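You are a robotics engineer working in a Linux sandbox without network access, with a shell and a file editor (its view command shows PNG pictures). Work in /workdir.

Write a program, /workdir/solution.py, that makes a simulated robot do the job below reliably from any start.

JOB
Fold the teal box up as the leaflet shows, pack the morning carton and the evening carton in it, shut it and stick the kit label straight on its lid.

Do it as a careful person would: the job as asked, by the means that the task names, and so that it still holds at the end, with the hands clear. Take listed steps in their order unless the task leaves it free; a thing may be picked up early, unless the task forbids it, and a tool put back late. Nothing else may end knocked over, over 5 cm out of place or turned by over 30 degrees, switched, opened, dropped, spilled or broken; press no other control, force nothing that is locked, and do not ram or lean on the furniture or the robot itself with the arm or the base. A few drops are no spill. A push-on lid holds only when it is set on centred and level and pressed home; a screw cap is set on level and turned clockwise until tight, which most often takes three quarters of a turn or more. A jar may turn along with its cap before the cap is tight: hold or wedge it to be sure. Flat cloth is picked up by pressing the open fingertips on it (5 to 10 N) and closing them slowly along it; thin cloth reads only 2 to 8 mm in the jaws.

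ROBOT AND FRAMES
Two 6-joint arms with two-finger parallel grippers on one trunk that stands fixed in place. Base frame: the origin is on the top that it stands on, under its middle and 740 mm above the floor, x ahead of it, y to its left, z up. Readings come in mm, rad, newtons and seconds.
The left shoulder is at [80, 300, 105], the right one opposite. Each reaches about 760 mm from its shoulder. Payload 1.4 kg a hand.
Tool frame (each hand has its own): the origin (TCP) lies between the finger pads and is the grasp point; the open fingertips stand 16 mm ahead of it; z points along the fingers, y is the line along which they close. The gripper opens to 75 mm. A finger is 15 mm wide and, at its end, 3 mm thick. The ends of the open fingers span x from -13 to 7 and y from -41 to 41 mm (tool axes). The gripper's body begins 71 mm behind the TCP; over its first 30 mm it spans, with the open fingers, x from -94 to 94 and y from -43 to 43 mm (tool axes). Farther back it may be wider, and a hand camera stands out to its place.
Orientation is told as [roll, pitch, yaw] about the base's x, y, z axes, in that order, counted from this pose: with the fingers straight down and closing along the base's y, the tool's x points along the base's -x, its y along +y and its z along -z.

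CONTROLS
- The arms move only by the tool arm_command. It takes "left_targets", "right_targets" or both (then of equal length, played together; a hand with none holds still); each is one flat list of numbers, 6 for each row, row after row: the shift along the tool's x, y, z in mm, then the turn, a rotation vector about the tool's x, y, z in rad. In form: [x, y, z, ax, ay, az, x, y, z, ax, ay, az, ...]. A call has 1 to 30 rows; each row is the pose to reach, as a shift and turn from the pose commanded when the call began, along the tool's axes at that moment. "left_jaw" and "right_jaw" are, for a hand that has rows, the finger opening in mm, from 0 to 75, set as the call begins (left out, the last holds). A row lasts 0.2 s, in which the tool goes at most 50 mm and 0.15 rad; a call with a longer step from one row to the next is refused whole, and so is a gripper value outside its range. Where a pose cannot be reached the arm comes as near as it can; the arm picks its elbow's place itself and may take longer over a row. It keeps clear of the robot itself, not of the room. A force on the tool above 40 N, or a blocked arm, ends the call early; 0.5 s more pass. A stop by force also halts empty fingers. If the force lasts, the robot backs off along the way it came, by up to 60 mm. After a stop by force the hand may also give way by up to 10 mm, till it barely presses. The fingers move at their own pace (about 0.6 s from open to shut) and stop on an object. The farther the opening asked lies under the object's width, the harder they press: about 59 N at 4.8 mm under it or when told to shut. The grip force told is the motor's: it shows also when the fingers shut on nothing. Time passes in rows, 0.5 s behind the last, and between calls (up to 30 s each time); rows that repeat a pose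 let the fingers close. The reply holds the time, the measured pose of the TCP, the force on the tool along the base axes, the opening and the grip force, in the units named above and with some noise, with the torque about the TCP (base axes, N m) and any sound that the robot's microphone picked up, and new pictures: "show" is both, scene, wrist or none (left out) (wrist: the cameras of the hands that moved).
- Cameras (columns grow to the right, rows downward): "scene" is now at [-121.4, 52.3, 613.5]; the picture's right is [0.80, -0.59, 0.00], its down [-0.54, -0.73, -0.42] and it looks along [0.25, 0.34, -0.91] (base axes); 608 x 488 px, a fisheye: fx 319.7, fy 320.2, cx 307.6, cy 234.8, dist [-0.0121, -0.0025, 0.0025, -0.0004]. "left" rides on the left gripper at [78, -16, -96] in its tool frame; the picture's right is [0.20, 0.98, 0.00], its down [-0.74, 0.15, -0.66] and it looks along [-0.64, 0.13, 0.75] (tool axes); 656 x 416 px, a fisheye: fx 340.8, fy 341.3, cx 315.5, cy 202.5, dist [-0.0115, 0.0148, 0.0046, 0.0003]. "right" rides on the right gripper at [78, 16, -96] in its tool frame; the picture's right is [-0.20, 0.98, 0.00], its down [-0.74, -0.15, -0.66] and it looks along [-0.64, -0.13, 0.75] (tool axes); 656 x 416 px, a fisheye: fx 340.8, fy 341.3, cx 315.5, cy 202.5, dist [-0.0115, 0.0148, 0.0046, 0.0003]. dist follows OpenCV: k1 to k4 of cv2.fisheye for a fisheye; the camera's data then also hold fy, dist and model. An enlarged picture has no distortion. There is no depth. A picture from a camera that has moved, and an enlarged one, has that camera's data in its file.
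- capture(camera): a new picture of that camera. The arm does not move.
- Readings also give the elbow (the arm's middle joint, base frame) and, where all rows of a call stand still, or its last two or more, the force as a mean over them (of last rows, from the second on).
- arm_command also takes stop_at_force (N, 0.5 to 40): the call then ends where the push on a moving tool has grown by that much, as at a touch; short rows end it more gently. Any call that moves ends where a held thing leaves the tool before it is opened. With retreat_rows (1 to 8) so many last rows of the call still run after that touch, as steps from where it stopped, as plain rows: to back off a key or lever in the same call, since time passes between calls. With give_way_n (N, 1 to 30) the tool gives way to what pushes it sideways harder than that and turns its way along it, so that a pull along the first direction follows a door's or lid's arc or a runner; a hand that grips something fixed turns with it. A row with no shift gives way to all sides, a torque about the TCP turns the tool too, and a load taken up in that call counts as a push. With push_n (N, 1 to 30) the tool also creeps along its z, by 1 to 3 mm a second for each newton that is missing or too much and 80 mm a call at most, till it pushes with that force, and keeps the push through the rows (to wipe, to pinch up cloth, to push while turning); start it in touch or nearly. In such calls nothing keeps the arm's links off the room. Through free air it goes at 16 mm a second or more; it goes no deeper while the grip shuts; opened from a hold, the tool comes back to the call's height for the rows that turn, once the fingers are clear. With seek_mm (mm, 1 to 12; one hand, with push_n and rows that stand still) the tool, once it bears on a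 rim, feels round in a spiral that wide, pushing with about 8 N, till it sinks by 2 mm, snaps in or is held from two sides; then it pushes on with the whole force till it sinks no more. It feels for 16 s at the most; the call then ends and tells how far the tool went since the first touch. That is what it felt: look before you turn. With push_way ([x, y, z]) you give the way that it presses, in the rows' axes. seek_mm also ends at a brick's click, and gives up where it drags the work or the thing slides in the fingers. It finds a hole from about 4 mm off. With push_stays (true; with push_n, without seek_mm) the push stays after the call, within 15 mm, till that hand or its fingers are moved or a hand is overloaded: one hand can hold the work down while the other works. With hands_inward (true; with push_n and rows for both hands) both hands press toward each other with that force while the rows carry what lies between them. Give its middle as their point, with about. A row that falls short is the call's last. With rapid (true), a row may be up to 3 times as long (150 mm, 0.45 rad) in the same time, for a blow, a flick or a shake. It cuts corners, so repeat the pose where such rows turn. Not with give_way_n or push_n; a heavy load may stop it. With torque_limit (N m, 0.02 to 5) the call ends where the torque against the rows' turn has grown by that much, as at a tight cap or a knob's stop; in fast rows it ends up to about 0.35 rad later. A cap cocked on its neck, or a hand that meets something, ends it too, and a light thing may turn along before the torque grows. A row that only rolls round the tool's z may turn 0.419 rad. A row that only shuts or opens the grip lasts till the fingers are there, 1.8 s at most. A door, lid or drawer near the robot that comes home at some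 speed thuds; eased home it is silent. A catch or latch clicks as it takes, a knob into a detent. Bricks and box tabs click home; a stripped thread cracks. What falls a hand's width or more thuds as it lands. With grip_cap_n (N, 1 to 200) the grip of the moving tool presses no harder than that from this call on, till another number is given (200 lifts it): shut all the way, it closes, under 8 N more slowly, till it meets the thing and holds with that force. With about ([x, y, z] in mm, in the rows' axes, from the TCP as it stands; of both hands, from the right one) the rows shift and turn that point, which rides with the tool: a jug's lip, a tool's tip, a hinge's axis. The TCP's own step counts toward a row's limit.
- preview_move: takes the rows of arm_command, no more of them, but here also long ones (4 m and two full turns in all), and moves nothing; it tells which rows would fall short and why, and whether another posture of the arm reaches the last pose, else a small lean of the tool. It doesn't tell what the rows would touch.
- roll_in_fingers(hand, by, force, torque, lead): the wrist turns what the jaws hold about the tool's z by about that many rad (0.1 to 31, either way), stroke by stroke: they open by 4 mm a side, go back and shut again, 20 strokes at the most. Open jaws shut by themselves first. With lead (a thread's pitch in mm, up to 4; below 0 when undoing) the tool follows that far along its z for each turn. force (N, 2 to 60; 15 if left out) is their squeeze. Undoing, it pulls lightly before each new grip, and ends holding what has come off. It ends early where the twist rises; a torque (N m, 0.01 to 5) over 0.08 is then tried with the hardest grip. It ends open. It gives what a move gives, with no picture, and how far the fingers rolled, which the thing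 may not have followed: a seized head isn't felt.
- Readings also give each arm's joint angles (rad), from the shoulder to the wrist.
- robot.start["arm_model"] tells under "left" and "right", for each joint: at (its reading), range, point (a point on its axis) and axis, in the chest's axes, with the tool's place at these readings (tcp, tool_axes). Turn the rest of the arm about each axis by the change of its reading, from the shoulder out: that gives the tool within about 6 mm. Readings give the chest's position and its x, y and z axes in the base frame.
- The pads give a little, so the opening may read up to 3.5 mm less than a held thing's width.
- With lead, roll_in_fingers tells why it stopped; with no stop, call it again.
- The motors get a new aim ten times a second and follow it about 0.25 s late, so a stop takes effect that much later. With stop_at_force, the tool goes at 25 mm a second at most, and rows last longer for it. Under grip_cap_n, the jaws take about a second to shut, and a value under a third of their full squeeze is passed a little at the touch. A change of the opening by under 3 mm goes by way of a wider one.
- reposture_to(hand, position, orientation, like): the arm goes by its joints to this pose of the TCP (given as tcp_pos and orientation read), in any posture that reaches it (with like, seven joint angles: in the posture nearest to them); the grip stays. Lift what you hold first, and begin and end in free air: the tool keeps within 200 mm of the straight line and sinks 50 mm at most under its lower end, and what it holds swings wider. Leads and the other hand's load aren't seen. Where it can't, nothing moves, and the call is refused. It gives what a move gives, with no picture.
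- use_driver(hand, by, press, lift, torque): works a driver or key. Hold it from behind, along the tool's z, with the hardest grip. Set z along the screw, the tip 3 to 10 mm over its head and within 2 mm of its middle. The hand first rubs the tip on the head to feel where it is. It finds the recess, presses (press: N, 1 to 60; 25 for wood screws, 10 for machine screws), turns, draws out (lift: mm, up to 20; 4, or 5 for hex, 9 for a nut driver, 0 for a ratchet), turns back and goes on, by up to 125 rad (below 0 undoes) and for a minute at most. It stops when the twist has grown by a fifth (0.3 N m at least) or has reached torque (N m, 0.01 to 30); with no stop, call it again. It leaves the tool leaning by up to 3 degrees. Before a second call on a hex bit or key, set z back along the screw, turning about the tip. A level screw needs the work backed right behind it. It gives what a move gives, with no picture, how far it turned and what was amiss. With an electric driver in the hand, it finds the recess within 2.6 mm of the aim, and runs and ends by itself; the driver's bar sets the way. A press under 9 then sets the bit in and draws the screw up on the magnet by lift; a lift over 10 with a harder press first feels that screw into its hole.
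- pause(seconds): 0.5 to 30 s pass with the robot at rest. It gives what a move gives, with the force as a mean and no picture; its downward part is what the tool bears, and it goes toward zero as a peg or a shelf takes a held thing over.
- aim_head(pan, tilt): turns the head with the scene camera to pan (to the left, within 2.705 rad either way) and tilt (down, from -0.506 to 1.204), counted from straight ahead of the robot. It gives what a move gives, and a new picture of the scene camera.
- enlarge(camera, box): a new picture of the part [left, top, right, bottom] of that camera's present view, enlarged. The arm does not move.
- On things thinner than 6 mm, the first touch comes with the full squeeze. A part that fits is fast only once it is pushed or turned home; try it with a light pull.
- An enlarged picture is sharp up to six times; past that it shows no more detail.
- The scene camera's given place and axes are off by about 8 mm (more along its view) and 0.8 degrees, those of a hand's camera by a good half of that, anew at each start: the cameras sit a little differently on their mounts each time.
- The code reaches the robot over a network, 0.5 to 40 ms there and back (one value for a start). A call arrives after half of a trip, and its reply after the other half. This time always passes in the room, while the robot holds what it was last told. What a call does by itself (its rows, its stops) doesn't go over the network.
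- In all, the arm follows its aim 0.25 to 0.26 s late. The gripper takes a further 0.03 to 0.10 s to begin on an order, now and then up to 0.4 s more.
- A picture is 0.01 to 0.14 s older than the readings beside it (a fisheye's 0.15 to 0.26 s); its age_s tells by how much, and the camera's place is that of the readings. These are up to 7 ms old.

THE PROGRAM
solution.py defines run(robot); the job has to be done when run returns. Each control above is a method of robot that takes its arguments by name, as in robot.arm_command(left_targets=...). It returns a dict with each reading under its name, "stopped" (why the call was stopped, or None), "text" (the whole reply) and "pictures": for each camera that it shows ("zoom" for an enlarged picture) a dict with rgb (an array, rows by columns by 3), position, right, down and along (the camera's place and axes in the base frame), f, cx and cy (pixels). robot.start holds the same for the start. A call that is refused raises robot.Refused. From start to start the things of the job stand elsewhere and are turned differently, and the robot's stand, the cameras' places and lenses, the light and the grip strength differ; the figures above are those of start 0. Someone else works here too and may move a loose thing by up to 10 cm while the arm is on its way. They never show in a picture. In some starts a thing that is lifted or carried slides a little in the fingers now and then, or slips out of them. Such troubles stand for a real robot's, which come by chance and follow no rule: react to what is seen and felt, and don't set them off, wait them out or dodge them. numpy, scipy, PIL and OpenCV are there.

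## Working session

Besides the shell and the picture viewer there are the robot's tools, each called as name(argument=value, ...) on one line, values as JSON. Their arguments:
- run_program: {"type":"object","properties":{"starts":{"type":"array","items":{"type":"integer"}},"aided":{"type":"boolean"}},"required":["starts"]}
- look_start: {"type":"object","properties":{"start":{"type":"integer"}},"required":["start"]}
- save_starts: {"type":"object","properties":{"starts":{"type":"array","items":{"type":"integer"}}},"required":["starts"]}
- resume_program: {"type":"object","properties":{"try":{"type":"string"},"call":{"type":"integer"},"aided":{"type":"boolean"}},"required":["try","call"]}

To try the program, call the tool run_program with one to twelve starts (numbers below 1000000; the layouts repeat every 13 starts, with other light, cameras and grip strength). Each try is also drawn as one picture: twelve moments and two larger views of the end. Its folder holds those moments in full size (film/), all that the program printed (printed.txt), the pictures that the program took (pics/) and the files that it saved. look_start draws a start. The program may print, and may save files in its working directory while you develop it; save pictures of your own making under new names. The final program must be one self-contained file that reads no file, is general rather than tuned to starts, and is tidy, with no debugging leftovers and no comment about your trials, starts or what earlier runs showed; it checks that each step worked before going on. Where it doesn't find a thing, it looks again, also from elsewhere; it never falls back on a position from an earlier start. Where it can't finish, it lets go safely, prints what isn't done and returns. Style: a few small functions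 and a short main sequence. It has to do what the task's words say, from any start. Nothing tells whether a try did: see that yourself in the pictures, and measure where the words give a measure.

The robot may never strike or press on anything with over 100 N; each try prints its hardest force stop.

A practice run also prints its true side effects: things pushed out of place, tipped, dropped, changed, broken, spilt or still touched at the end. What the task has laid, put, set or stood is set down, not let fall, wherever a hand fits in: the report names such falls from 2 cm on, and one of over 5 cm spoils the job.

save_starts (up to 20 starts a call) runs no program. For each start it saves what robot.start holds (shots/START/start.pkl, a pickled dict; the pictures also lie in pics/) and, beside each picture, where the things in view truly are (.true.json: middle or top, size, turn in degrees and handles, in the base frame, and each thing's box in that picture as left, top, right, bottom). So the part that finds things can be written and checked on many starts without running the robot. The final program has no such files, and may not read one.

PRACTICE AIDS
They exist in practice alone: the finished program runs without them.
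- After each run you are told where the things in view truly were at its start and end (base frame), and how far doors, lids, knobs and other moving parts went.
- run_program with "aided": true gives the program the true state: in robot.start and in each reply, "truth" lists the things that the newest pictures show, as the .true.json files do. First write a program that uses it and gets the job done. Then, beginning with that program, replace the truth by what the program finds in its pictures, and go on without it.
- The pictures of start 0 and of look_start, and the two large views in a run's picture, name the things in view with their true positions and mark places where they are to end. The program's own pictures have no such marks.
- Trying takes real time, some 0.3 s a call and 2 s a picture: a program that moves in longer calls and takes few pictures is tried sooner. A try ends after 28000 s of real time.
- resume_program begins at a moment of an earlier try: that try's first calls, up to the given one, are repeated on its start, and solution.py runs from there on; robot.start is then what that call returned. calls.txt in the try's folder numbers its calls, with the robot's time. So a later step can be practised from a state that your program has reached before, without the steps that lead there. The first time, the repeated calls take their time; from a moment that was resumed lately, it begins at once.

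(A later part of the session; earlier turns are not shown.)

```bash
cd /workdir && ls -R runs | head -60; cat runs/002_start4/printed.txt | cut -c1-330; cat runs/002_start4/calls.txt
```

```text
runs:
002_start4

runs/002_start4:
calls.txt
film
film.png
pics
printed.txt
solution.py

runs/002_start4/film:
00_0s.png
01_0s.png
02_1s.png
03_1s.png
04_1s.png
05_1s.png
06_3s.png
07_3s.png
08_3s.png
09_3s.png
10_3s.png
11_3s.png

runs/002_start4/pics:
000_left.json
000_left.png
000_right.json
000_right.png
000_scene.json
000_scene.png
001_scene.json
001_scene.png
002_zoom.json
002_zoom.png
003_zoom.json
003_zoom.png
004_zoom.json
004_zoom.png
005_zoom.json
005_zoom.png
006_zoom.json
006_zoom.png
007_zoom.json
007_zoom.png
008_scene.json
008_scene.png
009_zoom.json
009_zoom.png
['Refused', 'start']
{'name': 'teal box', 'centre': [133.0, -89.0, 2.0], 'size': [176.0, 103.0, 3.0], 'yaw': -75.0, 'tilt': 0, 'foot_top_z': [0.0, 3.0]}
{'name': 'morning carton', 'centre': [34.0, 162.0, 9.0], 'size': [92.0, 45.0, 17.0], 'yaw': -162.0, 'tilt': 0, 'foot_top_z': [0.0, 17.0]}
{'name': 'teal box inside', 'top': [137.0, -88.0, 3.0], 'size': [132.0, 76.0], 'yaw': -75.0}
{'name': 'evening carton', 'centre': [225.0, 220.0, 9.0], 'size': [92.0, 45.0, 17.0], 'yaw': -73.0, 'tilt': 0, 'foot_top_z': [0.0, 17.0]}
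{'name': 'kit label', 'centre': [243.0, -424.0, 75.0], 'size': [60.0, 85.0, 0.0], 'yaw': -94.0, 'tilt': 0, 'foot_top_z': [74.0, 76.0]}
{'name': 'label feeder', 'centre': [283.0, -427.0, 38.0], 'size': [120.0, 118.0, 75.0], 'yaw': -94.0, 'tilt': 0, 'foot_top_z': [0.0, 75.0]}
{'name': 'teal box right lid wing', 'centre': [314.0, -143.0, 2.0], 'handles': [[329.0, -160.0, 2.0]], 'moves': 'turns', 'axis': [-0.97, -0.25, 0.0], 'pivot': [306.0, -123.0, 2.0], 'now': 0.0, 'shut_open': [90.0, 0.0]}
{'name': 'teal box right back ear', 'centre': [238.0, -173.0, 2.0], 'handles': [[238.0, -190.0, 2.0]], 'moves': 'turns', 'axis': [-0.97, -0.25, 0.0], 'pivot': [234.0, -150.0, 2.0], 'now': 0.0, 'shut_open': [90.0, 0.0]}
{'name': 'teal box right inner wall', 'centre': [180.0, -266.0, 2.0], 'handles': [[185.0, -286.0, 2.0]], 'moves': 'turns', 'axis': [-0.97, -0.25, 0.0], 'pivot': [173.0, -238.0, 2.0], 'now': -0.0, 'shut_open': [90.0, 0.0]}
{'name': 'teal box right wall top', 'centre': [172.0, -235.0, 2.0], 'moves': 'turns', 'axis': [-0.97, -0.25, 0.0], 'pivot': [171.0, -231.0, 2.0], 'now': -0.0, 'shut_open': [90.0, 0.0]}
{'name': 'teal box right outer wall', 'centre': [163.0, -203.0, 2.0], 'moves': 'turns', 'axis': [-0.97, -0.25, 0.0], 'pivot': [156.0, -174.0, 2.0], 'now': -0.0, 'shut_open': [90.0, 0.0]}
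{'name': 'teal box tuck flap', 'centre': [362.0, -29.0, 2.0], 'handles': [[379.0, -24.0, 2.0]], 'moves': 'turns', 'axis': [0.25, -0.97, 0.0], 'pivot': [336.0, -35.0, 2.0], 'now': -0.0, 'shut_open': [90.0, 0.0]}
{'name': 'teal box lid', 'centre': [288.0, -48.0, 2.0], 'moves': 'turns', 'axis': [0.25, -0.97, 0.0], 'pivot': [240.0, -61.0, 2.0], 'now': -0.0, 'shut_open': [90.0, 0.0]}
{'name': 'teal box left lid wing', 'centre': [264.0, 47.0, 2.0], 'handles': [[268.0, 70.0, 2.0]], 'moves': 'turns', 'axis': [0.97, 0.25, 0.0], 'pivot': [267.0, 26.0, 2.0], 'now': 0.0, 'shut_open': [90.0, 0.0]}
{'name': 'box leaflet', 'centre': [503.0, -2.0, 133.0], 'size': [420.0, 193.0, 265.0], 'yaw': -87.0, 'tilt': 0, 'foot_top_z': [0.0, 265.0]}
{'name': 'teal box back wall', 'centre': [212.0, -68.0, 2.0], 'moves': 'turns', 'axis': [0.25, -0.97, 0.0], 'pivot': [183.0, -76.0, 2.0], 'now': -0.0, 'shut_open': [90.0, 0.0]}
clock: 1.3
left_tcp_pos: [395.4, 294.7, 115.0]
left_orientation: [-0.009, 0.023, 0.0]
left_force: [-0.1, 1.0, -0.3]
left_wrist_torque: [0.02, 0.01, 0.01]
left_gripper_width: 74.9
left_gripper_force: 0.0
left_joint angles: [0.009, 0.442, 0.0, 1.328, 1.395, 1.562, 0.01]
left_elbow: [193.1, 300.6, 342.6]
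right_tcp_pos: [397.5, -294.8, 120.9]
right_orientation: [0.009, 0.024, 0.002]
right_force: [0.3, -0.1, -1.0]
right_wrist_torque: [-0.03, -0.02, -0.04]
right_gripper_width: 74.9
right_gripper_force: 0.0
right_joint angles: [0.01, 0.454, 0.0, 1.286, 1.426, 1.562, 0.007]
right_elbow: [195.4, -299.1, 342.8]
chest position: [-0.1, -0.0, 104.9]
chest axes: [[1.0, 0.0, 0.0], [0.0, 1.0, 0.0], [0.0, 0.0, 1.0]]
head pan, tilt: [-0.002, 0.721]
{'position': array([-6.800e+01, -2.000e-01,  6.465e+02]), 'right': array([-0.0019, -1.    ,  0.    ]), 'down': array([-0.6602,  0.0013, -0.751 ]), 'along': array([ 0.751 , -0.0014, -0.6602]), 'f': 825.3, 'cx': 296.6, 'cy': 303.2, 'age_s': 0.236, 'rgb': (608, 608, 3)}
{'position': array([-6.800e+01, -2.000e-01,  6.465e+02]), 'right': array([-0.0019, -1.    ,  0.    ]), 'down': array([-0.6602,  0.0012, -0.7511]), 'along': array([ 0.7511, -0.0014, -0.6602]), 'f': 1655.5, 'cx': 595.2, 'cy': 537.6, 'age_s': 0.223, 'rgb': (608, 608, 3)}
{'position': array([-6.800e+01, -2.000e-01,  6.465e+02]), 'right': array([-0.0019, -1.    ,  0.    ]), 'down': array([-0.6602,  0.0012, -0.7511]), 'along': array([ 0.7511, -0.0014, -0.6602]), 'f': 1655.5, 'cx': 13.9, 'cy': 537.6, 'age_s': 0.243, 'rgb': (608, 608, 3)}
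{'position': array([-6.800e+01, -2.000e-01,  6.465e+02]), 'right': array([-0.0019, -1.    ,  0.    ]), 'down': array([-0.6602,  0.0012, -0.7511]), 'along': array([ 0.7511, -0.0014, -0.6602]), 'f': 1684.2, 'cx': 595.0, 'cy': 260.6, 'age_s': 0.229, 'rgb': (608, 608, 3)}
{'position': array([-6.800e+01, -2.000e-01,  6.465e+02]), 'right': array([-0.0019, -1.    ,  0.    ]), 'down': array([-0.6602,  0.0012, -0.7511]), 'along': array([ 0.7511, -0.0014, -0.6602]), 'f': 1684.2, 'cx': 13.4, 'cy': 260.6, 'age_s': 0.226, 'rgb': (608, 608, 3)}
{'position': array([-6.800e+01, -2.000e-01,  6.465e+02]), 'right': array([-0.0019, -1.    ,  0.    ]), 'down': array([-0.6602,  0.0012, -0.7511]), 'along': array([ 0.7511, -0.0014, -0.6602]), 'f': 1156.2, 'cx': 254.5, 'cy': 132.1, 'age_s': 0.246, 'rgb': (608, 608, 3)}
2.19 times; it has an f, cx and cy of its own
{'name': 'teal box', 'centre': [133.0, -89.0, 2.0], 'size': [176.0, 103.0, 3.0], 'yaw': -75.0, 'tilt': 0, 'foot_top_z': [0.0, 3.0]}
{'name': 'morning carton', 'centre': [34.0, 162.0, 9.0], 'size': [92.0, 45.0, 17.0], 'yaw': -162.0, 'tilt': 0, 'foot_top_z': [0.0, 17.0]}
{'name': 'teal box inside', 'top': [137.0, -88.0, 3.0], 'size': [132.0, 76.0], 'yaw': -75.0}
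{'name': 'evening carton', 'centre': [225.0, 220.0, 9.0], 'size': [92.0, 45.0, 17.0], 'yaw': -73.0, 'tilt': 0, 'foot_top_z': [0.0, 17.0]}
{'name': 'kit label', 'centre': [243.0, -424.0, 75.0], 'size': [60.0, 85.0, 0.0], 'yaw': -94.0, 'tilt': 0, 'foot_top_z': [74.0, 76.0]}
{'name': 'label feeder', 'centre': [283.0, -427.0, 38.0], 'size': [120.0, 118.0, 75.0], 'yaw': -94.0, 'tilt': 0, 'foot_top_z': [0.0, 75.0]}
{'name': 'teal box right lid wing', 'centre': [314.0, -143.0, 2.0], 'handles': [[329.0, -160.0, 2.0]], 'moves': 'turns', 'axis': [-0.97, -0.25, 0.0], 'pivot': [306.0, -123.0, 2.0], 'now': 0.0, 'shut_open': [90.0, 0.0]}
{'name': 'teal box right back ear', 'centre': [238.0, -173.0, 2.0], 'handles': [[238.0, -190.0, 2.0]], 'moves': 'turns', 'axis': [-0.97, -0.25, 0.0], 'pivot': [234.0, -150.0, 2.0], 'now': 0.0, 'shut_open': [90.0, 0.0]}
{'name': 'teal box right inner wall', 'centre': [180.0, -266.0, 2.0], 'handles': [[185.0, -286.0, 2.0]], 'moves': 'turns', 'axis': [-0.97, -0.25, 0.0], 'pivot': [173.0, -238.0, 2.0], 'now': -0.0, 'shut_open': [90.0, 0.0]}
{'name': 'teal box right wall top', 'centre': [172.0, -235.0, 2.0], 'moves': 'turns', 'axis': [-0.97, -0.25, 0.0], 'pivot': [171.0, -231.0, 2.0], 'now': -0.0, 'shut_open': [90.0, 0.0]}
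{'name': 'teal box right outer wall', 'centre': [163.0, -203.0, 2.0], 'moves': 'turns', 'axis': [-0.97, -0.25, 0.0], 'pivot': [156.0, -174.0, 2.0], 'now': -0.0, 'shut_open': [90.0, 0.0]}
{'name': 'teal box tuck flap', 'centre': [362.0, -29.0, 2.0], 'handles': [[379.0, -24.0, 2.0]], 'moves': 'turns', 'axis': [0.25, -0.97, 0.0], 'pivot': [336.0, -35.0, 2.0], 'now': -0.0, 'shut_open': [90.0, 0.0]}
{'name': 'teal box lid', 'centre': [288.0, -48.0, 2.0], 'moves': 'turns', 'axis': [0.25, -0.97, 0.0], 'pivot': [240.0, -61.0, 2.0], 'now': -0.0, 'shut_open': [90.0, 0.0]}
{'name': 'teal box left lid wing', 'centre': [264.0, 47.0, 2.0], 'handles': [[268.0, 70.0, 2.0]], 'moves': 'turns', 'axis': [0.97, 0.25, 0.0], 'pivot': [267.0, 26.0, 2.0], 'now': 0.0, 'shut_open': [90.0, 0.0]}
{'name': 'box leaflet', 'centre': [503.0, -2.0, 133.0], 'size': [420.0, 193.0, 265.0], 'yaw': -87.0, 'tilt': 0, 'foot_top_z': [0.0, 265.0]}
{'name': 'teal box back wall', 'centre': [212.0, -68.0, 2.0], 'moves': 'turns', 'axis': [0.25, -0.97, 0.0], 'pivot': [183.0, -76.0, 2.0], 'now': -0.0, 'shut_open': [90.0, 0.0]}
1 1.3 s aim_head
2 1.3 s enlarge
3 1.4 s enlarge
4 1.4 s enlarge
5 1.4 s enlarge
6 1.4 s enlarge
7 1.4 s enlarge
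8 2.8 s aim_head
9 2.8 s enlarge
```

View /workdir/runs/002_start4/film.png

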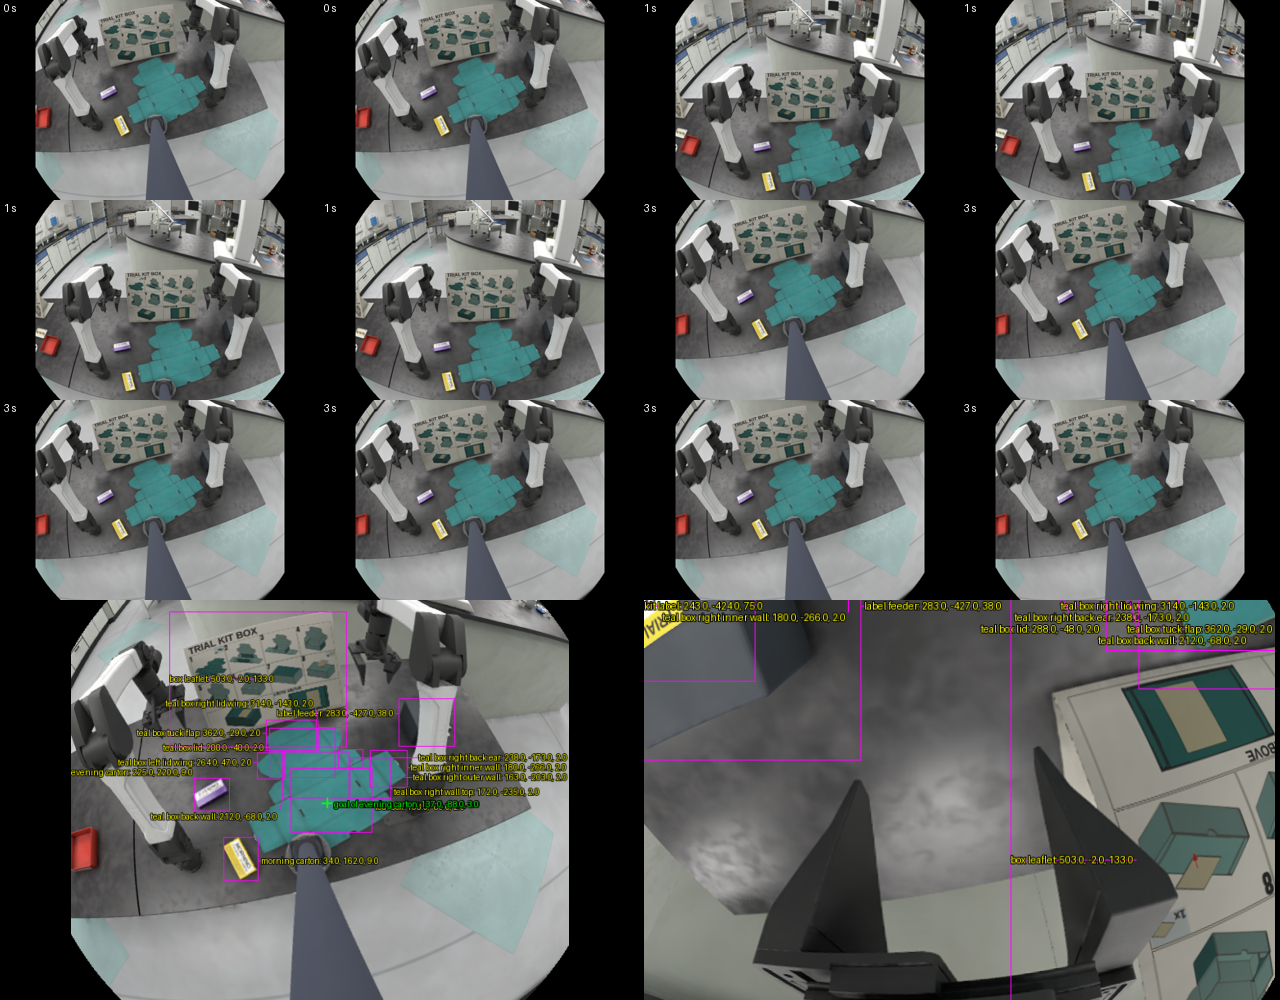

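```bash
cd /workdir && python3 -c "
from PIL import Image
W=Image.new('RGB',(1216,1216))
for i in range(4): W.paste(Image.open(f'runs/002_start4/pics/00{i+3}_zoom.png'),((i%2)*608,(i//2)*608))
W.save('pics/m1.png')"
```

```text
(no output)
```

View /workdir/pics/m1.png

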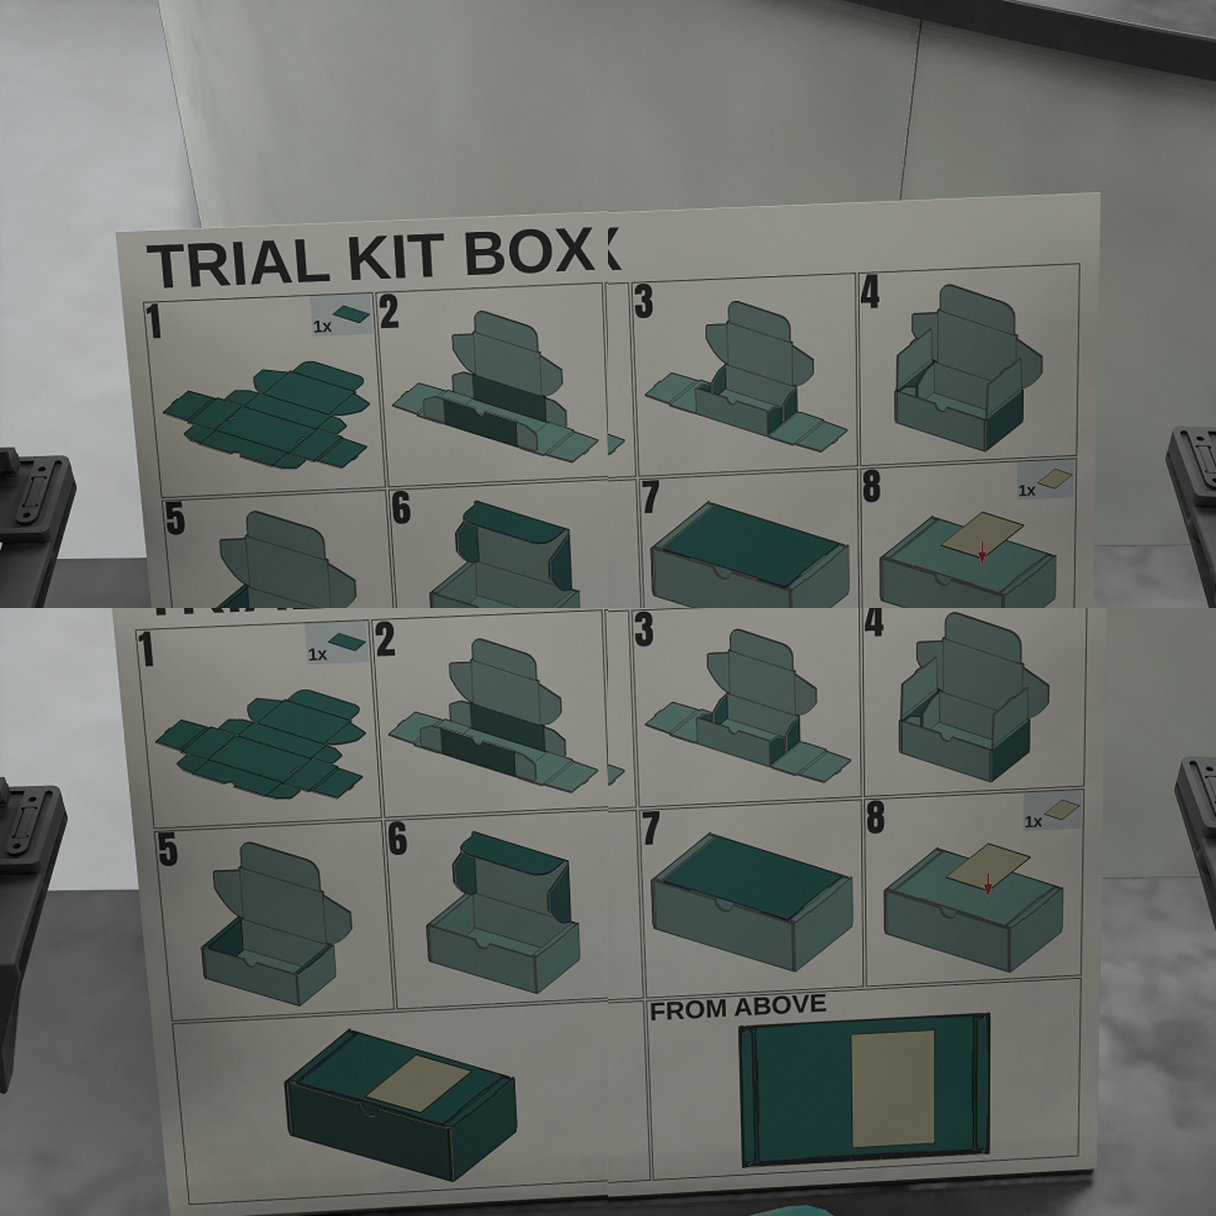

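View /workdir/runs/002_start4/pics/009_zoom.png

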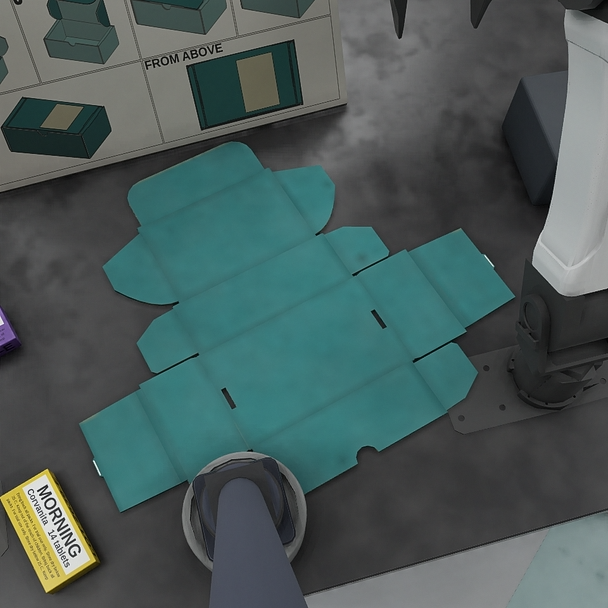

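```bash
mkdir -p /workdir/dev && cd /workdir
cat > solution.py <<'EOF'
import numpy as np, pickle, json, os, sys, time
def run(robot):
    print(os.getcwd(), os.listdir('.'))
    t=time.time()
    r=robot.preview_move(left_targets=[0,0,-50,0,0,0, 0,0,-900,0,0,0]); print(r, time.time()-t)
    r=robot.reposture_to(hand='left',position=[250,100,300],orientation=[0,0,0]); print(r['text'], time.time()-t)
    r=robot.aim_head(pan=0.1,tilt=0.65)
    robot.enlarge(camera='scene',box=[130,60,370,300])
    r=robot.arm_command(left_targets=sum([[0,0,0,0,0,0.393*i] for i in range(1,5)],[]),left_jaw=0); print(r['text'], time.time()-t)
    print([k for k in r], [x['name'] for x in r['truth']])
    robot.enlarge(camera='scene',box=[130,60,370,300])
    r=robot.arm_command(left_targets=sum([[0,0,10*i,0,0,0] for i in range(1,31)],[]),stop_at_force=10); print(r['text'], time.time()-t)
    r=robot.preview_move(left_targets=[0,0,0,0,0,0]); print(r, time.time()-t)
    r=robot.pause(seconds=1); print(r['text'], time.time()-t)
    robot.capture(camera='left')
    print(time.time()-t)
EOF
```

```text
(no output)
```

run_program(starts=[10], aided=true)

```text
start 10: the program crashed; ended at 0 s after 2 calls; force stops 0; side effects: none; picture: runs/003_start10/film.png
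truly, at the start (base frame, mm): teal box middle [262.0, -20.0, 2.0], turned 93.0 degrees; morning carton middle [205.0, -449.0, 9.0], turned 78.0 degrees; teal box inside top [258.0, -20.0, 3.0], turned 93.0 degrees; evening carton middle [261.0, -321.0, 9.0], turned 141.0 degrees; kit label middle [266.0, 375.0, 75.0], turned 127.0 degrees; label feeder middle [234.0, 351.0, 38.0], turned 127.0 degrees; teal box left inner wall middle [273.0, -202.0, 2.0], turned to -0.0 degrees (shut 90.0, open 0.0); teal box left wall top middle [271.0, -170.0, 2.0], turned to -0.0 degrees (shut 90.0, open 0.0); teal box left front ear middle [348.0, -122.0, 2.0], turned to -0.0 degrees (shut 90.0, open 0.0); teal box right inner wall middle [251.0, 163.0, 2.0], turned to -0.0 degrees (shut 90.0, open 0.0); teal box left outer wall middle [269.0, -138.0, 2.0], turned to -0.0 degrees (shut 90.0, open 0.0); teal box right front ear middle [335.0, 92.0, 2.0], turned to -0.0 degrees (shut 90.0, open 0.0); teal box right wall top middle [253.0, 131.0, 2.0], turned to -0.0 degrees (shut 90.0, open 0.0); teal box right outer wall middle [255.0, 98.0, 2.0], turned to -0.0 degrees (shut 90.0, open 0.0); teal box left back ear middle [189.0, -132.0, 2.0], turned to 0.0 degrees (shut 90.0, open 0.0); teal box front wall middle [342.0, -15.0, 2.0], turned to 0.0 degrees (shut 90.0, open 0.0)
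truly, at the end (base frame, mm): teal box middle [262.0, -20.0, 2.0], turned 93.0 degrees; morning carton middle [205.0, -449.0, 9.0], turned 78.0 degrees; teal box inside top [258.0, -20.0, 3.0], turned 93.0 degrees; evening carton middle [261.0, -321.0, 9.0], turned 141.0 degrees; kit label middle [266.0, 375.0, 75.0], turned 127.0 degrees; label feeder middle [234.0, 351.0, 38.0], turned 127.0 degrees; teal box left inner wall middle [273.0, -202.0, 2.0], turned to -0.0 degrees (shut 90.0, open 0.0); teal box left wall top middle [271.0, -170.0, 2.0], turned to -0.0 degrees (shut 90.0, open 0.0); teal box left front ear middle [348.0, -122.0, 2.0], turned to -0.0 degrees (shut 90.0, open 0.0); teal box right inner wall middle [251.0, 163.0, 2.0], turned to -0.0 degrees (shut 90.0, open 0.0); teal box left outer wall middle [269.0, -138.0, 2.0], turned to -0.0 degrees (shut 90.0, open 0.0); teal box right front ear middle [335.0, 92.0, 2.0], turned to -0.0 degrees (shut 90.0, open 0.0); teal box right wall top middle [253.0, 131.0, 2.0], turned to -0.0 degrees (shut 90.0, open 0.0); teal box right outer wall middle [255.0, 98.0, 2.0], turned to -0.0 degrees (shut 90.0, open 0.0); teal box left back ear middle [189.0, -132.0, 2.0], turned to 0.0 degrees (shut 90.0, open 0.0); teal box front wall middle [342.0, -15.0, 2.0], turned to 0.0 degrees (shut 90.0, open 0.0)
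truly, parts that move: teal box left inner wall turns from 90 (shut) to 0 (open) degrees: -0 at the start, -0 to -0 on the way, -0 at the end; teal box left wall top turns from 90 (shut) to 0 (open) degrees: -0 at the start, -0 to -0 on the way, -0 at the end; teal box left front ear turns from 90 (shut) to 0 (open) degrees: -0 at the start, -0 to -0 on the way, -0 at the end; teal box right inner wall turns from 90 (shut) to 0 (open) degrees: -0 at the start, -0 to -0 on the way, -0 at the end; teal box left outer wall turns from 90 (shut) to 0 (open) degrees: -0 at the start, -0 to -0 on the way, -0 at the end; teal box right front ear turns from 90 (shut) to 0 (open) degrees: -0 at the start, -0 to -0 on the way, -0 at the end; teal box right wall top turns from 90 (shut) to 0 (open) degrees: -0 at the start, -0 to -0 on the way, -0 at the end; teal box right outer wall turns from 90 (shut) to 0 (open) degrees: -0 at the start, -0 to -0 on the way, -0 at the end
], 'now': -0.0, 'shut_open': [90.0, 0.0]}, {'name': 'teal box left wall top', 'centre': [271.0, -170.0, 2.0], 'moves': 'turns', 'axis': [-1.0, -0.06, 0.0], 'pivot': [271.0, -167.0, 2.0], 'now': -0.0, 'shut_open': [90.0, 0.0]}, {'name': 'teal box left front ear', 'centre': [348.0, -122.0, 2.0], 'handles': [[345.0, -140.0, 2.0]], 'moves': 'turns', 'axis': [-1.0, -0.06, 0.0], 'pivot': [348.0, -100.0, 2.0], 'now': -0.0, 'shut_open': [90.0, 0.0]}, {'name': 'teal box right inner wall', 'centre': [251.0, 163.0, 2.0], 'handles': [[250.0, 184.0, 2.0]], 'moves': 'turns', 'axis': [1.0, 0.06, 0.0], 'pivot': [253.0, 134.0, 2.0], 'now': -0.0, 'shut_open': [90.0, 0.0]}, {'name': 'teal box left outer wall', 'centre': [269.0, -138.0, 2.0], 'moves': 'turns', 'axis': [-1.0, -0.06, 0.0], 'pivot': [267.0, -108.0, 2.0], 'now': -0.0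, 'shut_open': [90.0, 0.0]}, {'name': 'teal box right front ear', 'centre': [335.0, 92.0, 2.0], 'handles': [[330.0, 109.0, 2.0]], 'moves': 'turns', 'axis': [1.0, 0.06, 0.0], 'pivot': [338.0, 70.0, 2.0], 'now': -0.0, 'shut_open': [90.0, 0.0]}, {'name': 'teal box right wall top', 'centre': [253.0, 131.0, 2.0], 'moves': 'turns', 'axis': [1.0, 0.06, 0.0], 'pivot': [253.0, 127.0, 2.0], 'now': -0.0, 'shut_open': [90.0, 0.0]}, {'name': 'teal box right outer wall', 'centre': [255.0, 98.0, 2.0], 'moves': 'turns', 'axis': [1.0, 0.06, 0.0], 'pivot': [257.0, 68.0, 2.0], 'now': -0.0, 'shut_open': [90.0, 0.0]}, {'name': 'teal box left back ear', 'centre': [189.0, -132.0, 2.0], 'handles': [[194.0, -149.0, 2.0]], 'moves': 'turns', 'axis': [-1.0, -0.06, 0.0], 'pivot': [185.0, -109.0, 2.0], 'now': 0.0, 'shut_open': [90.0, 0.0]}, {'name': 'teal box front wall', 'centre': [342.0, -15.0, 2.0], 'moves': 'turns', 'axis': [0.06, -1.0, 0.0], 'pivot': [313.0, -17.0, 2.0], 'now': 0.0, 'shut_open': [90.0, 0.0]}], 'pictures': {}} 0.46360301971435547
Traceback (most recent call last):
  File "solution.py", line 6, in run
    r=robot.reposture_to(hand='left',position=[250,100,300],orientation=[0,0,0]); print(r['text'], time.time()-t)
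Refused: it found no way there; nothing moved
```

```bash
cd /workdir && head -c 900 runs/003_start10/printed.txt; echo; cat > dev/kin0.py <<'EOF'
import numpy as np, pickle
from scipy.spatial.transform import Rotation as Ro
def fk(m,q):
    T=np.eye(4); pts=[];axs=[]
    for i in range(7):
        if i==2: continue
        a=np.array(m['axis'][i]);p=np.array(m['point'][i])
        pts.append(T[:3,:3]@p+T[:3,3]);axs.append(T[:3,:3]@a)
        R=Ro.from_rotvec(a/np.linalg.norm(a)*(q[i]-m['at'][i])).as_matrix()
        S=np.eye(4);S[:3,:3]=R;S[:3,3]=p-R@p
        T=T@S
    E=np.eye(4);E[:3,:3]=np.array(m['tool_axes']).T;E[:3,3]=m['tcp']
    return T@E,np.array(pts),np.array(axs)
np.set_printoptions(precision=2,suppress=True,linewidth=150)
for s in (0,11):
  d=pickle.load(open(f'/workdir/shots/{s}/start.pkl','rb'))
  for h in ('left','right'):
    T,p,a=fk(d['arm_model'][h],[0,0,0,np.pi/2,0,np.pi/2,0])
    print(T[:3]);print(np.c_[p,a])
EOF
python3 dev/kin0.py
```

```text
/workdir/runs/003_start10 ['.link', 'solution.py', 'printed.txt', 'pics']
{'stopped': None, 'text': 'left hand would fall short: row 1, 2 (row 1: joint 4 at its end (1 is at the shoulder); short by 15.0 mm and 0.0 rad; no clear posture reaches the last pose from here)', 'left hand would fall short': 'row 1, 2 (row 1: joint 4 at its end (1 is at the shoulder); short by 15.0 mm and 0.0 rad; no clear posture reaches the last pose from here)', 'truth': [{'name': 'teal box', 'centre': [262.0, -20.0, 2.0], 'size': [176.0, 103.0, 3.0], 'yaw': 93.0, 'tilt': 0, 'foot_top_z': [0.0, 3.0]}, {'name': 'morning carton', 'centre': [205.0, -449.0, 9.0], 'size': [92.0, 45.0, 17.0], 'yaw': 78.0, 'tilt': 0, 'foot_top_z': [0.0, 17.0]}, {'name': 'teal box inside', 'top': [258.0, -20.0, 3.0], 'size': [132.0, 76.0], 'yaw': 93.0},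 {'name': 'evening carton', 'centre': [261.0, -321.0, 9.0], 'size': [92.0, 45.0, 17
[[ -0.     0.     1.   565.32]
 [ -0.     1.    -0.   300.03]
 [ -1.    -0.    -0.   279.92]]
[[ 60.   300.   -40.9    0.     0.    -1.  ]
 [ 80.   299.98   0.    -0.     1.     0.  ]
 [ 80.03 299.98 264.02  -0.     1.     0.  ]
 [325.02 299.92 324.01  -0.     1.    -0.  ]
 [399.07 299.96 363.54   0.    -0.     1.  ]
 [434.34 299.98 324.01  -1.     0.     0.  ]]
[[   0.      0.      1.    565.29]
 [  -0.      1.     -0.   -300.08]
 [  -1.     -0.     -0.    280.03]]
[[  60.   -300.    -40.9     0.      0.      1.  ]
 [  80.   -299.95    0.      0.      1.      0.  ]
 [  80.01 -300.02  264.04    0.      1.      0.  ]
 [ 324.97 -300.    324.03    0.      1.     -0.  ]
 [ 399.02 -299.98  363.58    0.     -0.     -1.  ]
 [ 434.25 -300.    324.      1.     -0.     -0.  ]]
[[ -0.    -0.     1.   565.27]
 [ -0.     1.     0.   300.01]
 [ -1.    -0.    -0.   279.85]]
[[ 60.   300.   -40.9    0.     0.    -1.  ]
 [ 80.   299.98   0.     0.     1.     0.  ]
 [ 79.97 300.   264.01   0.     1.    -0.  ]
 [325.06 299.94 323.95   0.     1.    -0.  ]
 [399.02 299.98 363.38   0.    -0.     1.  ]
 [434.37 300.   323.88  -1.    -0.     0.  ]]
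[[   0.      0.      1.    565.29]
 [   0.      1.      0.   -299.98]
 [  -1.      0.      0.    280.11]]
[[  60.   -300.    -40.9     0.      0.      1.  ]
 [  80.   -300.     -0.      0.      1.      0.  ]
 [  79.99 -300.02  264.      0.      1.      0.  ]
 [ 324.97 -299.97  324.07    0.      1.      0.  ]
 [ 398.99 -300.06  363.58    0.     -0.     -1.  ]
 [ 434.29 -300.04  324.1     1.      0.      0.  ]]
```

```bash
cd /workdir && cat > dev/kin.py <<'EOF'
import numpy as np
from scipy.spatial.transform import Rotation

SIDE = {"left": 1.0, "right": -1.0}
DOWN = np.diag([-1.0, 1.0, -1.0])
UPPER_ARM, FOREARM, FOREARM_BEND = 264.0, np.hypot(245.0, 60.0), np.arctan2(60.0, 245.0)
WRIST, HAND, CRANK = 74.0, 166.3, 44.0
LOW = np.array([-2.583, -1.536, 0.035, -1.536, 0.035, -2.059])
HIGH = np.array([3.019, 2.059, 3.054, 1.536, 3.107, 2.059])


def turn(axis, angle):
    c, s = np.cos(angle), np.sin(angle)
    i, j = {"x": (1, 2), "y": (2, 0), "z": (0, 1)}[axis]
    T = np.eye(4)
    T[i, i], T[i, j], T[j, i], T[j, j] = c, -s, s, c
    return T


def shift(x=0.0, y=0.0, z=0.0):
    T = np.eye(4)
    T[:3, 3] = x, y, z
    return T


def frame(R, p):
    T = np.eye(4)
    T[:3, :3], T[:3, 3] = R, p
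    return T


def inverse(T):
    return frame(T[:3, :3].T, -T[:3, :3].T @ T[:3, 3])


def carry(T, points):
    return np.asarray(points, float) @ T[:3, :3].T + T[:3, 3]


def unit(v):
    v = np.asarray(v, float)
    return v / np.linalg.norm(v, axis=-1, keepdims=True)


def to_row(T):
    return np.r_[T[:3, 3], Rotation.from_matrix(T[:3, :3]).as_rotvec()]


def from_row(row):
    return frame(Rotation.from_rotvec(row[3:6]).as_matrix(), row[:3])


def links(hand, q):
    """Frames of shoulder, elbow, wrist, hand root and tool at the joint angles q."""
    s = SIDE[hand]
    shoulder = shift(60, 300 * s, 105) @ turn("z", -s * q[0]) @ shift(20) @ turn("y", q[1])
    elbow = shoulder @ shift(z=UPPER_ARM) @ turn("y", q[2] - np.pi / 2)
    wrist = elbow @ shift(245, 0, 60) @ turn("y", q[3])
    root = wrist @ shift(WRIST) @ turn("z", s * (q[4] - np.pi / 2))
    tool = root @ turn("x", -s * q[5]) @ shift(HAND, 0, -CRANK) @ turn("y", np.pi / 2)
    return shoulder, elbow, wrist, root, tool


def forward(hand, q):
    return links(hand, q)[-1]


def joints(hand, T):
    """Joint angles that put the tool at T, whether or not they lie within their ranges."""
    s = SIDE[hand]
    root = carry(T, [-CRANK, 0, -HAND]) - [60, 300 * s, 105]
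    heading = np.arctan2(root[1], root[0])
    R = turn("z", -heading)[:3, :3] @ T[:3, :3]
    swing, pitch = np.arcsin(np.clip(R[1, 2], -1, 1)), np.arctan2(-R[2, 2], R[0, 2])
    out = np.hypot(root[0], root[1]) - 20 - WRIST * np.cos(pitch)
    up = root[2] + WRIST * np.sin(pitch)
    bend = np.arccos(np.clip((out**2 + up**2 - UPPER_ARM**2 - FOREARM**2) / (2 * UPPER_ARM * FOREARM), -1, 1))
    lean = np.arctan2(out, up) - np.arctan2(FOREARM * np.sin(bend), UPPER_ARM + FOREARM * np.cos(bend))
    elbow = bend + FOREARM_BEND if bend > 0 else -1.0
    x = ((turn("y", pitch) @ turn("z", swing))[:3, :3].T @ R)[:, 0]
    return np.array([-s * heading, lean, elbow, pitch - lean - elbow + np.pi / 2, np.pi / 2 + s * swing, -s * np.arctan2(x[1], -x[2])])


def margin(hand, T):
    q = joints(hand, T)
    return min((q - LOW).min(), (HIGH - q).min())


def rpy_pose(p, rpy):
    return frame(Rotation.from_euler("xyz", rpy).as_matrix() @ DOWN, p)


def pose_rpy(T):
    return Rotation.from_matrix(T[:3, :3] @ DOWN).as_euler("xyz")


def aim(p, z, x):
    """Pose at p with the fingers along z and the camera's side as near to x as may be."""
    z = unit(z)
    y = unit(np.cross(z, x))
    return frame(np.c_[np.cross(y, z), y, z], p)


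def between(A, B, step=20.0, swing=0.1):
    """Poses on the straight way from A (left out) to B."""
    row = to_row(inverse(A) @ B)
    n = int(np.ceil(max(np.linalg.norm(row[:3]) / step, np.linalg.norm(row[3:]) / swing, 1e-6)))
    return [A @ from_row(row * (i + 1) / n) for i in range(n)]
EOF
cat > dev/rig0.py <<'EOF'
import pickle, time, numpy as np
from kin import *
np.set_printoptions(precision=2,suppress=True,linewidth=170)
class Rec:
    """wraps the robot and records every call"""
    def __init__(s,robot):
        s.r=robot; s.start=robot.start; s.Refused=robot.Refused; s.f=open('log.pkl','wb'); s.n=0; s.last=robot.start
        s.dump('start',{},robot.start)
    def dump(s,name,kw,r):
        r2=dict(r); r2['pictures']={c:{k:v for k,v in p.items() if k!='rgb'} for c,p in r.get('pictures',{}).items()}
        pickle.dump((s.n,name,kw,r2,time.time()),s.f); s.f.flush()
    def __getattr__(s,name):
        def call(**kw):
            s.n+=1
            r=getattr(s.r,name)(**kw); s.dump(name,kw,r); s.last=r; return r
        return call
class Rig:
    def __init__(s,robot):
        s.r=Rec(robot); s.state=robot.start; s.cmd={h:s.read(h) for h in SIDE}; s.out=open('out.txt','w'); s.data=[]
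    def log(s,*a): print(f'[{s.r.n}]',*a,file=s.out,flush=True)
    def read(s,h): return rpy_pose(s.state[h+'_tcp_pos'],s.state[h+'_orientation'])
    def q(s,h): return np.delete(s.state[h+'_joint angles'],2)
    def repost(s,h,T):
        s.state=s.r.reposture_to(hand=h,position=[float(v) for v in T[:3,3]],orientation=[float(v) for v in pose_rpy(T)]); s.cmd[h]=T
        s.note(h)
    def note(s,h):
        qc=joints(h,s.cmd[h]); s.data.append((s.r.n,h,qc,s.q(h),s.cmd[h],s.read(h)))
        s.log(h,'cmd',s.cmd[h][:3,3],'err',s.read(h)[:3,3]-s.cmd[h][:3,3],'dq',np.round((s.q(h)-qc)*1000),'F',s.state[h+'_force'],s.state[h+'_gripper_width'],s.state['stopped'] or '')
        pickle.dump(s.data,open('data.pkl','wb'))
    def play(s,paths,jaws={},**kw):
        n=max(len(p) for p in paths.values())
        paths={h:list(p)+[p[-1]]*(n-len(p)) for h,p in paths.items()}
        for i in range(0,n,30):
            a=dict(kw)
            for h,p in paths.items():
                a[h+'_targets']=[float(v) for T in p[i:i+30] for v in to_row(inverse(s.cmd[h])@T)]
                if h in jaws: a[h+'_jaw']=jaws[h]
            s.state=s.r.arm_command(**a)
            for h,p in paths.items(): s.cmd[h]=p[i:i+30][-1]; s.note(h)
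            if s.state['stopped']: break
        return s.state
    def go(s,h,T,jaw=None,step=30,swing=.12,**kw):
        return s.play({h:between(s.cmd[h],T,step,swing)},{} if jaw is None else {h:jaw},**kw)
def project(p,P):
    d=(np.asarray(P,float)-p['position'])@np.array([p['right'],p['down'],p['along']]).T
    if p.get('model')=='fisheye':
        r=np.hypot(d[...,0],d[...,1]); th=np.arctan2(r,d[...,2]); k=p['dist']
        g=th*(1+k[0]*th**2+k[1]*th**4+k[2]*th**6+k[3]*th**8)/np.maximum(r,1e-9)
    else: g=1/d[...,2]
    return np.stack([p['cx']+p['f']*g*d[...,0],p['cy']+p.get('fy',p['f'])*g*d[...,1]],-1)
def zoom(rig,cam,p,P,half):
    u,v=project(p,P); H,W=p['rgb'].shape[:2]
    u=np.clip(u,half,W-half); v=np.clip(v,half,H-half)
    return rig.r.enlarge(camera=cam,box=[int(u-half),int(v-half),int(u+half),int(v+half)])['pictures']['zoom']
EOF
cat > solution.py <<'EOF'
import sys; sys.path.insert(0,'/workdir/dev')
from rig0 import *
def run(robot):
    g=Rig(robot)
    for h in SIDE: g.repost(h,rpy_pose([380,295*SIDE[h],135],[0,-0.2,0]))
    p=g.r.aim_head(pan=0.0,tilt=0.8)['pictures']['scene']
    P=np.array([260,-30,300.])
    v=unit(P-p['position'])
    z=np.array([0,-1,0.])
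    for x,jaw in ((-v,75),(-v,0),(np.cross(v,z),0),(-np.cross(v,z),0),(v,40),(v,0)):
        T=aim(P,z,x); g.log(margin('left',T),joints('left',T))
        if margin('left',T)<0: continue
        g.repost('left',T); g.play({'left':[T]*4},{'left':jaw})
        zoom(g,'scene',p,carry(T,[-20,0,-60]),85)
        zoom(g,'scene',p,carry(T,[-10,0,-25]),45)
        g.r.capture(camera='left')
    T=rpy_pose([230,-100,60],[0,0,1.0]); g.repost('right',T)
    for ax in range(3):
        for d in (20,2,2,2,-2,-2,-2,-2,-2,-2,-2,-2,-10):
            T=shift(*(np.eye(3)[ax]*d))@T; g.go('right',T)
    T=rpy_pose([130,-190,40],[0,0,1.0]); T=rpy_pose([262,-20,40],[0,0,1.0]); g.go('right',T,jaw=0)
    for i in range(12):
        T=shift(z=-3)@T; g.go('right',T)
        if g.state['stopped']: break
    g.log(g.state['text'])
    g.r.capture(camera='right')
    g.go('right',shift(z=40)@T)
    g.go('right',shift(z=-20)@T,stop_at_force=12); g.log(g.state['text'])
    g.go('right',g.cmd['right']); g.log(g.state['text'])
    g.go('right',shift(z=50)@g.cmd['right'])
EOF
cd dev && python3 -c "
from kin import *
import pickle
d=pickle.load(open('../shots/0/start.pkl','rb'))
rng=np.random.default_rng(0)
for h in SIDE:
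    q=np.delete(d['arm_model'][h]['at'],2); print(forward(h,q)[:3,3],pose_rpy(forward(h,q)),d[h+'_tcp_pos'],d[h+'_orientation'])
    for i in range(3):
        q2=q+rng.normal(0,.3,6); print(abs(joints(h,forward(h,q2))-q2).max())
P=np.array([260,-30,300.]);v=unit(P-[-72,0,640]);z=np.array([0,-1,0.])
for x in (-v,np.cross(v,z),-np.cross(v,z),v): print(joints('left',aim(P,z,x)),margin('left',aim(P,z,x)))
"
```

```text
[396.0634     295.17265948 112.10065628] [-0.00762461  0.01929054  0.00314187] [396.0, 295.0, 112.2] [-0.007, 0.019, 0.004]
2.220446049250313e-16
2.220446049250313e-16
6.661338147750939e-16
[ 396.41636449 -295.4368103   118.79082475] [ 0.0084441   0.03553781 -0.00524755] [396.3, -295.6, 118.9] [0.009, 0.035, -0.005]
6.661338147750939e-16
2.220446049250313e-16
4.440892098500626e-16
[ 0.61704421 -0.16753168  2.37229959 -0.63397158  0.61704421  2.36809869] -0.30909868975065447
[ 0.61553246 -0.23235676  2.16719456 -0.36404147  0.61553246  0.79730236] 0.5805324579303537
[ 0.77089326 -0.38023543  2.51763427 -0.56660251  0.77089326 -2.34429029] -0.2852902906340349
[ 0.7687014  -0.43151395  2.29530958 -0.2929993   0.7687014  -0.77349396] 0.7337013991426294
```

run_program(starts=[10], aided=true)

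```text
start 10: the program crashed; ended at 12 s after 19 calls; force stops 0; side effects: none; picture: runs/004_start10/film.png
truly, at the start (base frame, mm): teal box middle [262.0, -20.0, 2.0], turned 93.0 degrees; morning carton middle [205.0, -449.0, 9.0], turned 78.0 degrees; teal box inside top [258.0, -20.0, 3.0], turned 93.0 degrees; evening carton middle [261.0, -321.0, 9.0], turned 141.0 degrees; kit label middle [266.0, 375.0, 75.0], turned 127.0 degrees; label feeder middle [234.0, 351.0, 38.0], turned 127.0 degrees; teal box left inner wall middle [273.0, -202.0, 2.0], turned to -0.0 degrees (shut 90.0, open 0.0); teal box left wall top middle [271.0, -170.0, 2.0], turned to -0.0 degrees (shut 90.0, open 0.0); teal box left front ear middle [348.0, -122.0, 2.0], turned to -0.0 degrees (shut 90.0, open 0.0); teal box right inner wall middle [251.0, 163.0, 2.0], turned to -0.0 degrees (shut 90.0, open 0.0); teal box left outer wall middle [269.0, -138.0, 2.0], turned to -0.0 degrees (shut 90.0, open 0.0); teal box right front ear middle [335.0, 92.0, 2.0], turned to -0.0 degrees (shut 90.0, open 0.0); teal box right wall top middle [253.0, 131.0, 2.0], turned to -0.0 degrees (shut 90.0, open 0.0); teal box right outer wall middle [255.0, 98.0, 2.0], turned to -0.0 degrees (shut 90.0, open 0.0); teal box left back ear middle [189.0, -132.0, 2.0], turned to 0.0 degrees (shut 90.0, open 0.0); teal box front wall middle [342.0, -15.0, 2.0], turned to 0.0 degrees (shut 90.0, open 0.0)
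truly, at the end (base frame, mm): teal box middle [262.0, -20.0, 2.0], turned 93.0 degrees; morning carton middle [205.0, -449.0, 9.0], turned 78.0 degrees; teal box inside top [258.0, -20.0, 3.0], turned 93.0 degrees; evening carton middle [261.0, -321.0, 9.0], turned 141.0 degrees; kit label middle [266.0, 375.0, 75.0], turned 127.0 degrees; teal box left inner wall middle [273.0, -202.0, 2.0], turned to -0.0 degrees (shut 90.0, open 0.0); teal box left wall top middle [271.0, -170.0, 2.0], turned to -0.0 degrees (shut 90.0, open 0.0); teal box left front ear middle [348.0, -122.0, 2.0], turned to -0.0 degrees (shut 90.0, open 0.0); teal box left outer wall middle [269.0, -138.0, 2.0], turned to -0.0 degrees (shut 90.0, open 0.0); teal box left back ear middle [189.0, -132.0, 2.0], turned to 0.0 degrees (shut 90.0, open 0.0); teal box back wall middle [181.0, -25.0, 2.0], turned to -0.0 degrees (shut 90.0, open 0.0); teal box front wall middle [342.0, -15.0, 2.0], turned to 0.0 degrees (shut 90.0, open 0.0); teal box right outer wall middle [255.0, 98.0, 2.0], turned to -0.0 degrees (shut 90.0, open 0.0); teal box right back ear middle [176.0, 83.0, 2.0], turned to 0.0 degrees (shut 90.0, open 0.0); teal box lid middle [102.0, -29.0, 2.0], turned to -0.0 degrees (shut 90.0, open 0.0); teal box right front ear middle [335.0, 92.0, 2.0], turned to -0.0 degrees (shut 90.0, open 0.0)
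truly, parts that move: teal box left inner wall turns from 90 (shut) to 0 (open) degrees: -0 at the start, -0 to -0 on the way, -0 at the end; teal box left wall top turns from 90 (shut) to 0 (open) degrees: -0 at the start, -0 to -0 on the way, -0 at the end; teal box left front ear turns from 90 (shut) to 0 (open) degrees: -0 at the start, -0 to -0 on the way, -0 at the end; teal box right inner wall turns from 90 (shut) to 0 (open) degrees: -0 at the start, -0 to -0 on the way, -0 at the end; teal box left outer wall turns from 90 (shut) to 0 (open) degrees: -0 at the start, -0 to -0 on the way, -0 at the end; teal box right front ear turns from 90 (shut) to 0 (open) degrees: -0 at the start, -0 to -0 on the way, -0 at the end; teal box right wall top turns from 90 (shut) to 0 (open) degrees: -0 at the start, -0 to -0 on the way, -0 at the end; teal box right outer wall turns from 90 (shut) to 0 (open) degrees: -0 at the start, -0 to -0 on the way, -0 at the end
Traceback (most recent call last):
  File "solution.py", line 17, in run
    T=rpy_pose([230,-100,60],[0,0,1.0]); g.repost('right',T)
                                         ~~~~~~~~^^^^^^^^^^^
  File "/workdir/dev/rig0.py", line 24, in repost
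    s.state=s.r.reposture_to(hand=h,position=[float(v) for v in T[:3,3]],orientation=[float(v) for v in pose_rpy(T)]); s.cmd[h]=T
            ~~~~~~~~~~~~~~~~^^^^^^^^^^^^^^^^^^^^^^^^^^^^^^^^^^^^^^^^^^^^^^^^^^^^^^^^^^^^^^^^^^^^^^^^^^^^^^^^^^^^^^^^^
  File "/workdir/dev/rig0.py", line 15, in call
    r=getattr(s.r,name)(**kw); s.dump(name,kw,r); s.last=r; return r
Refused: it found no way there; nothing moved
```

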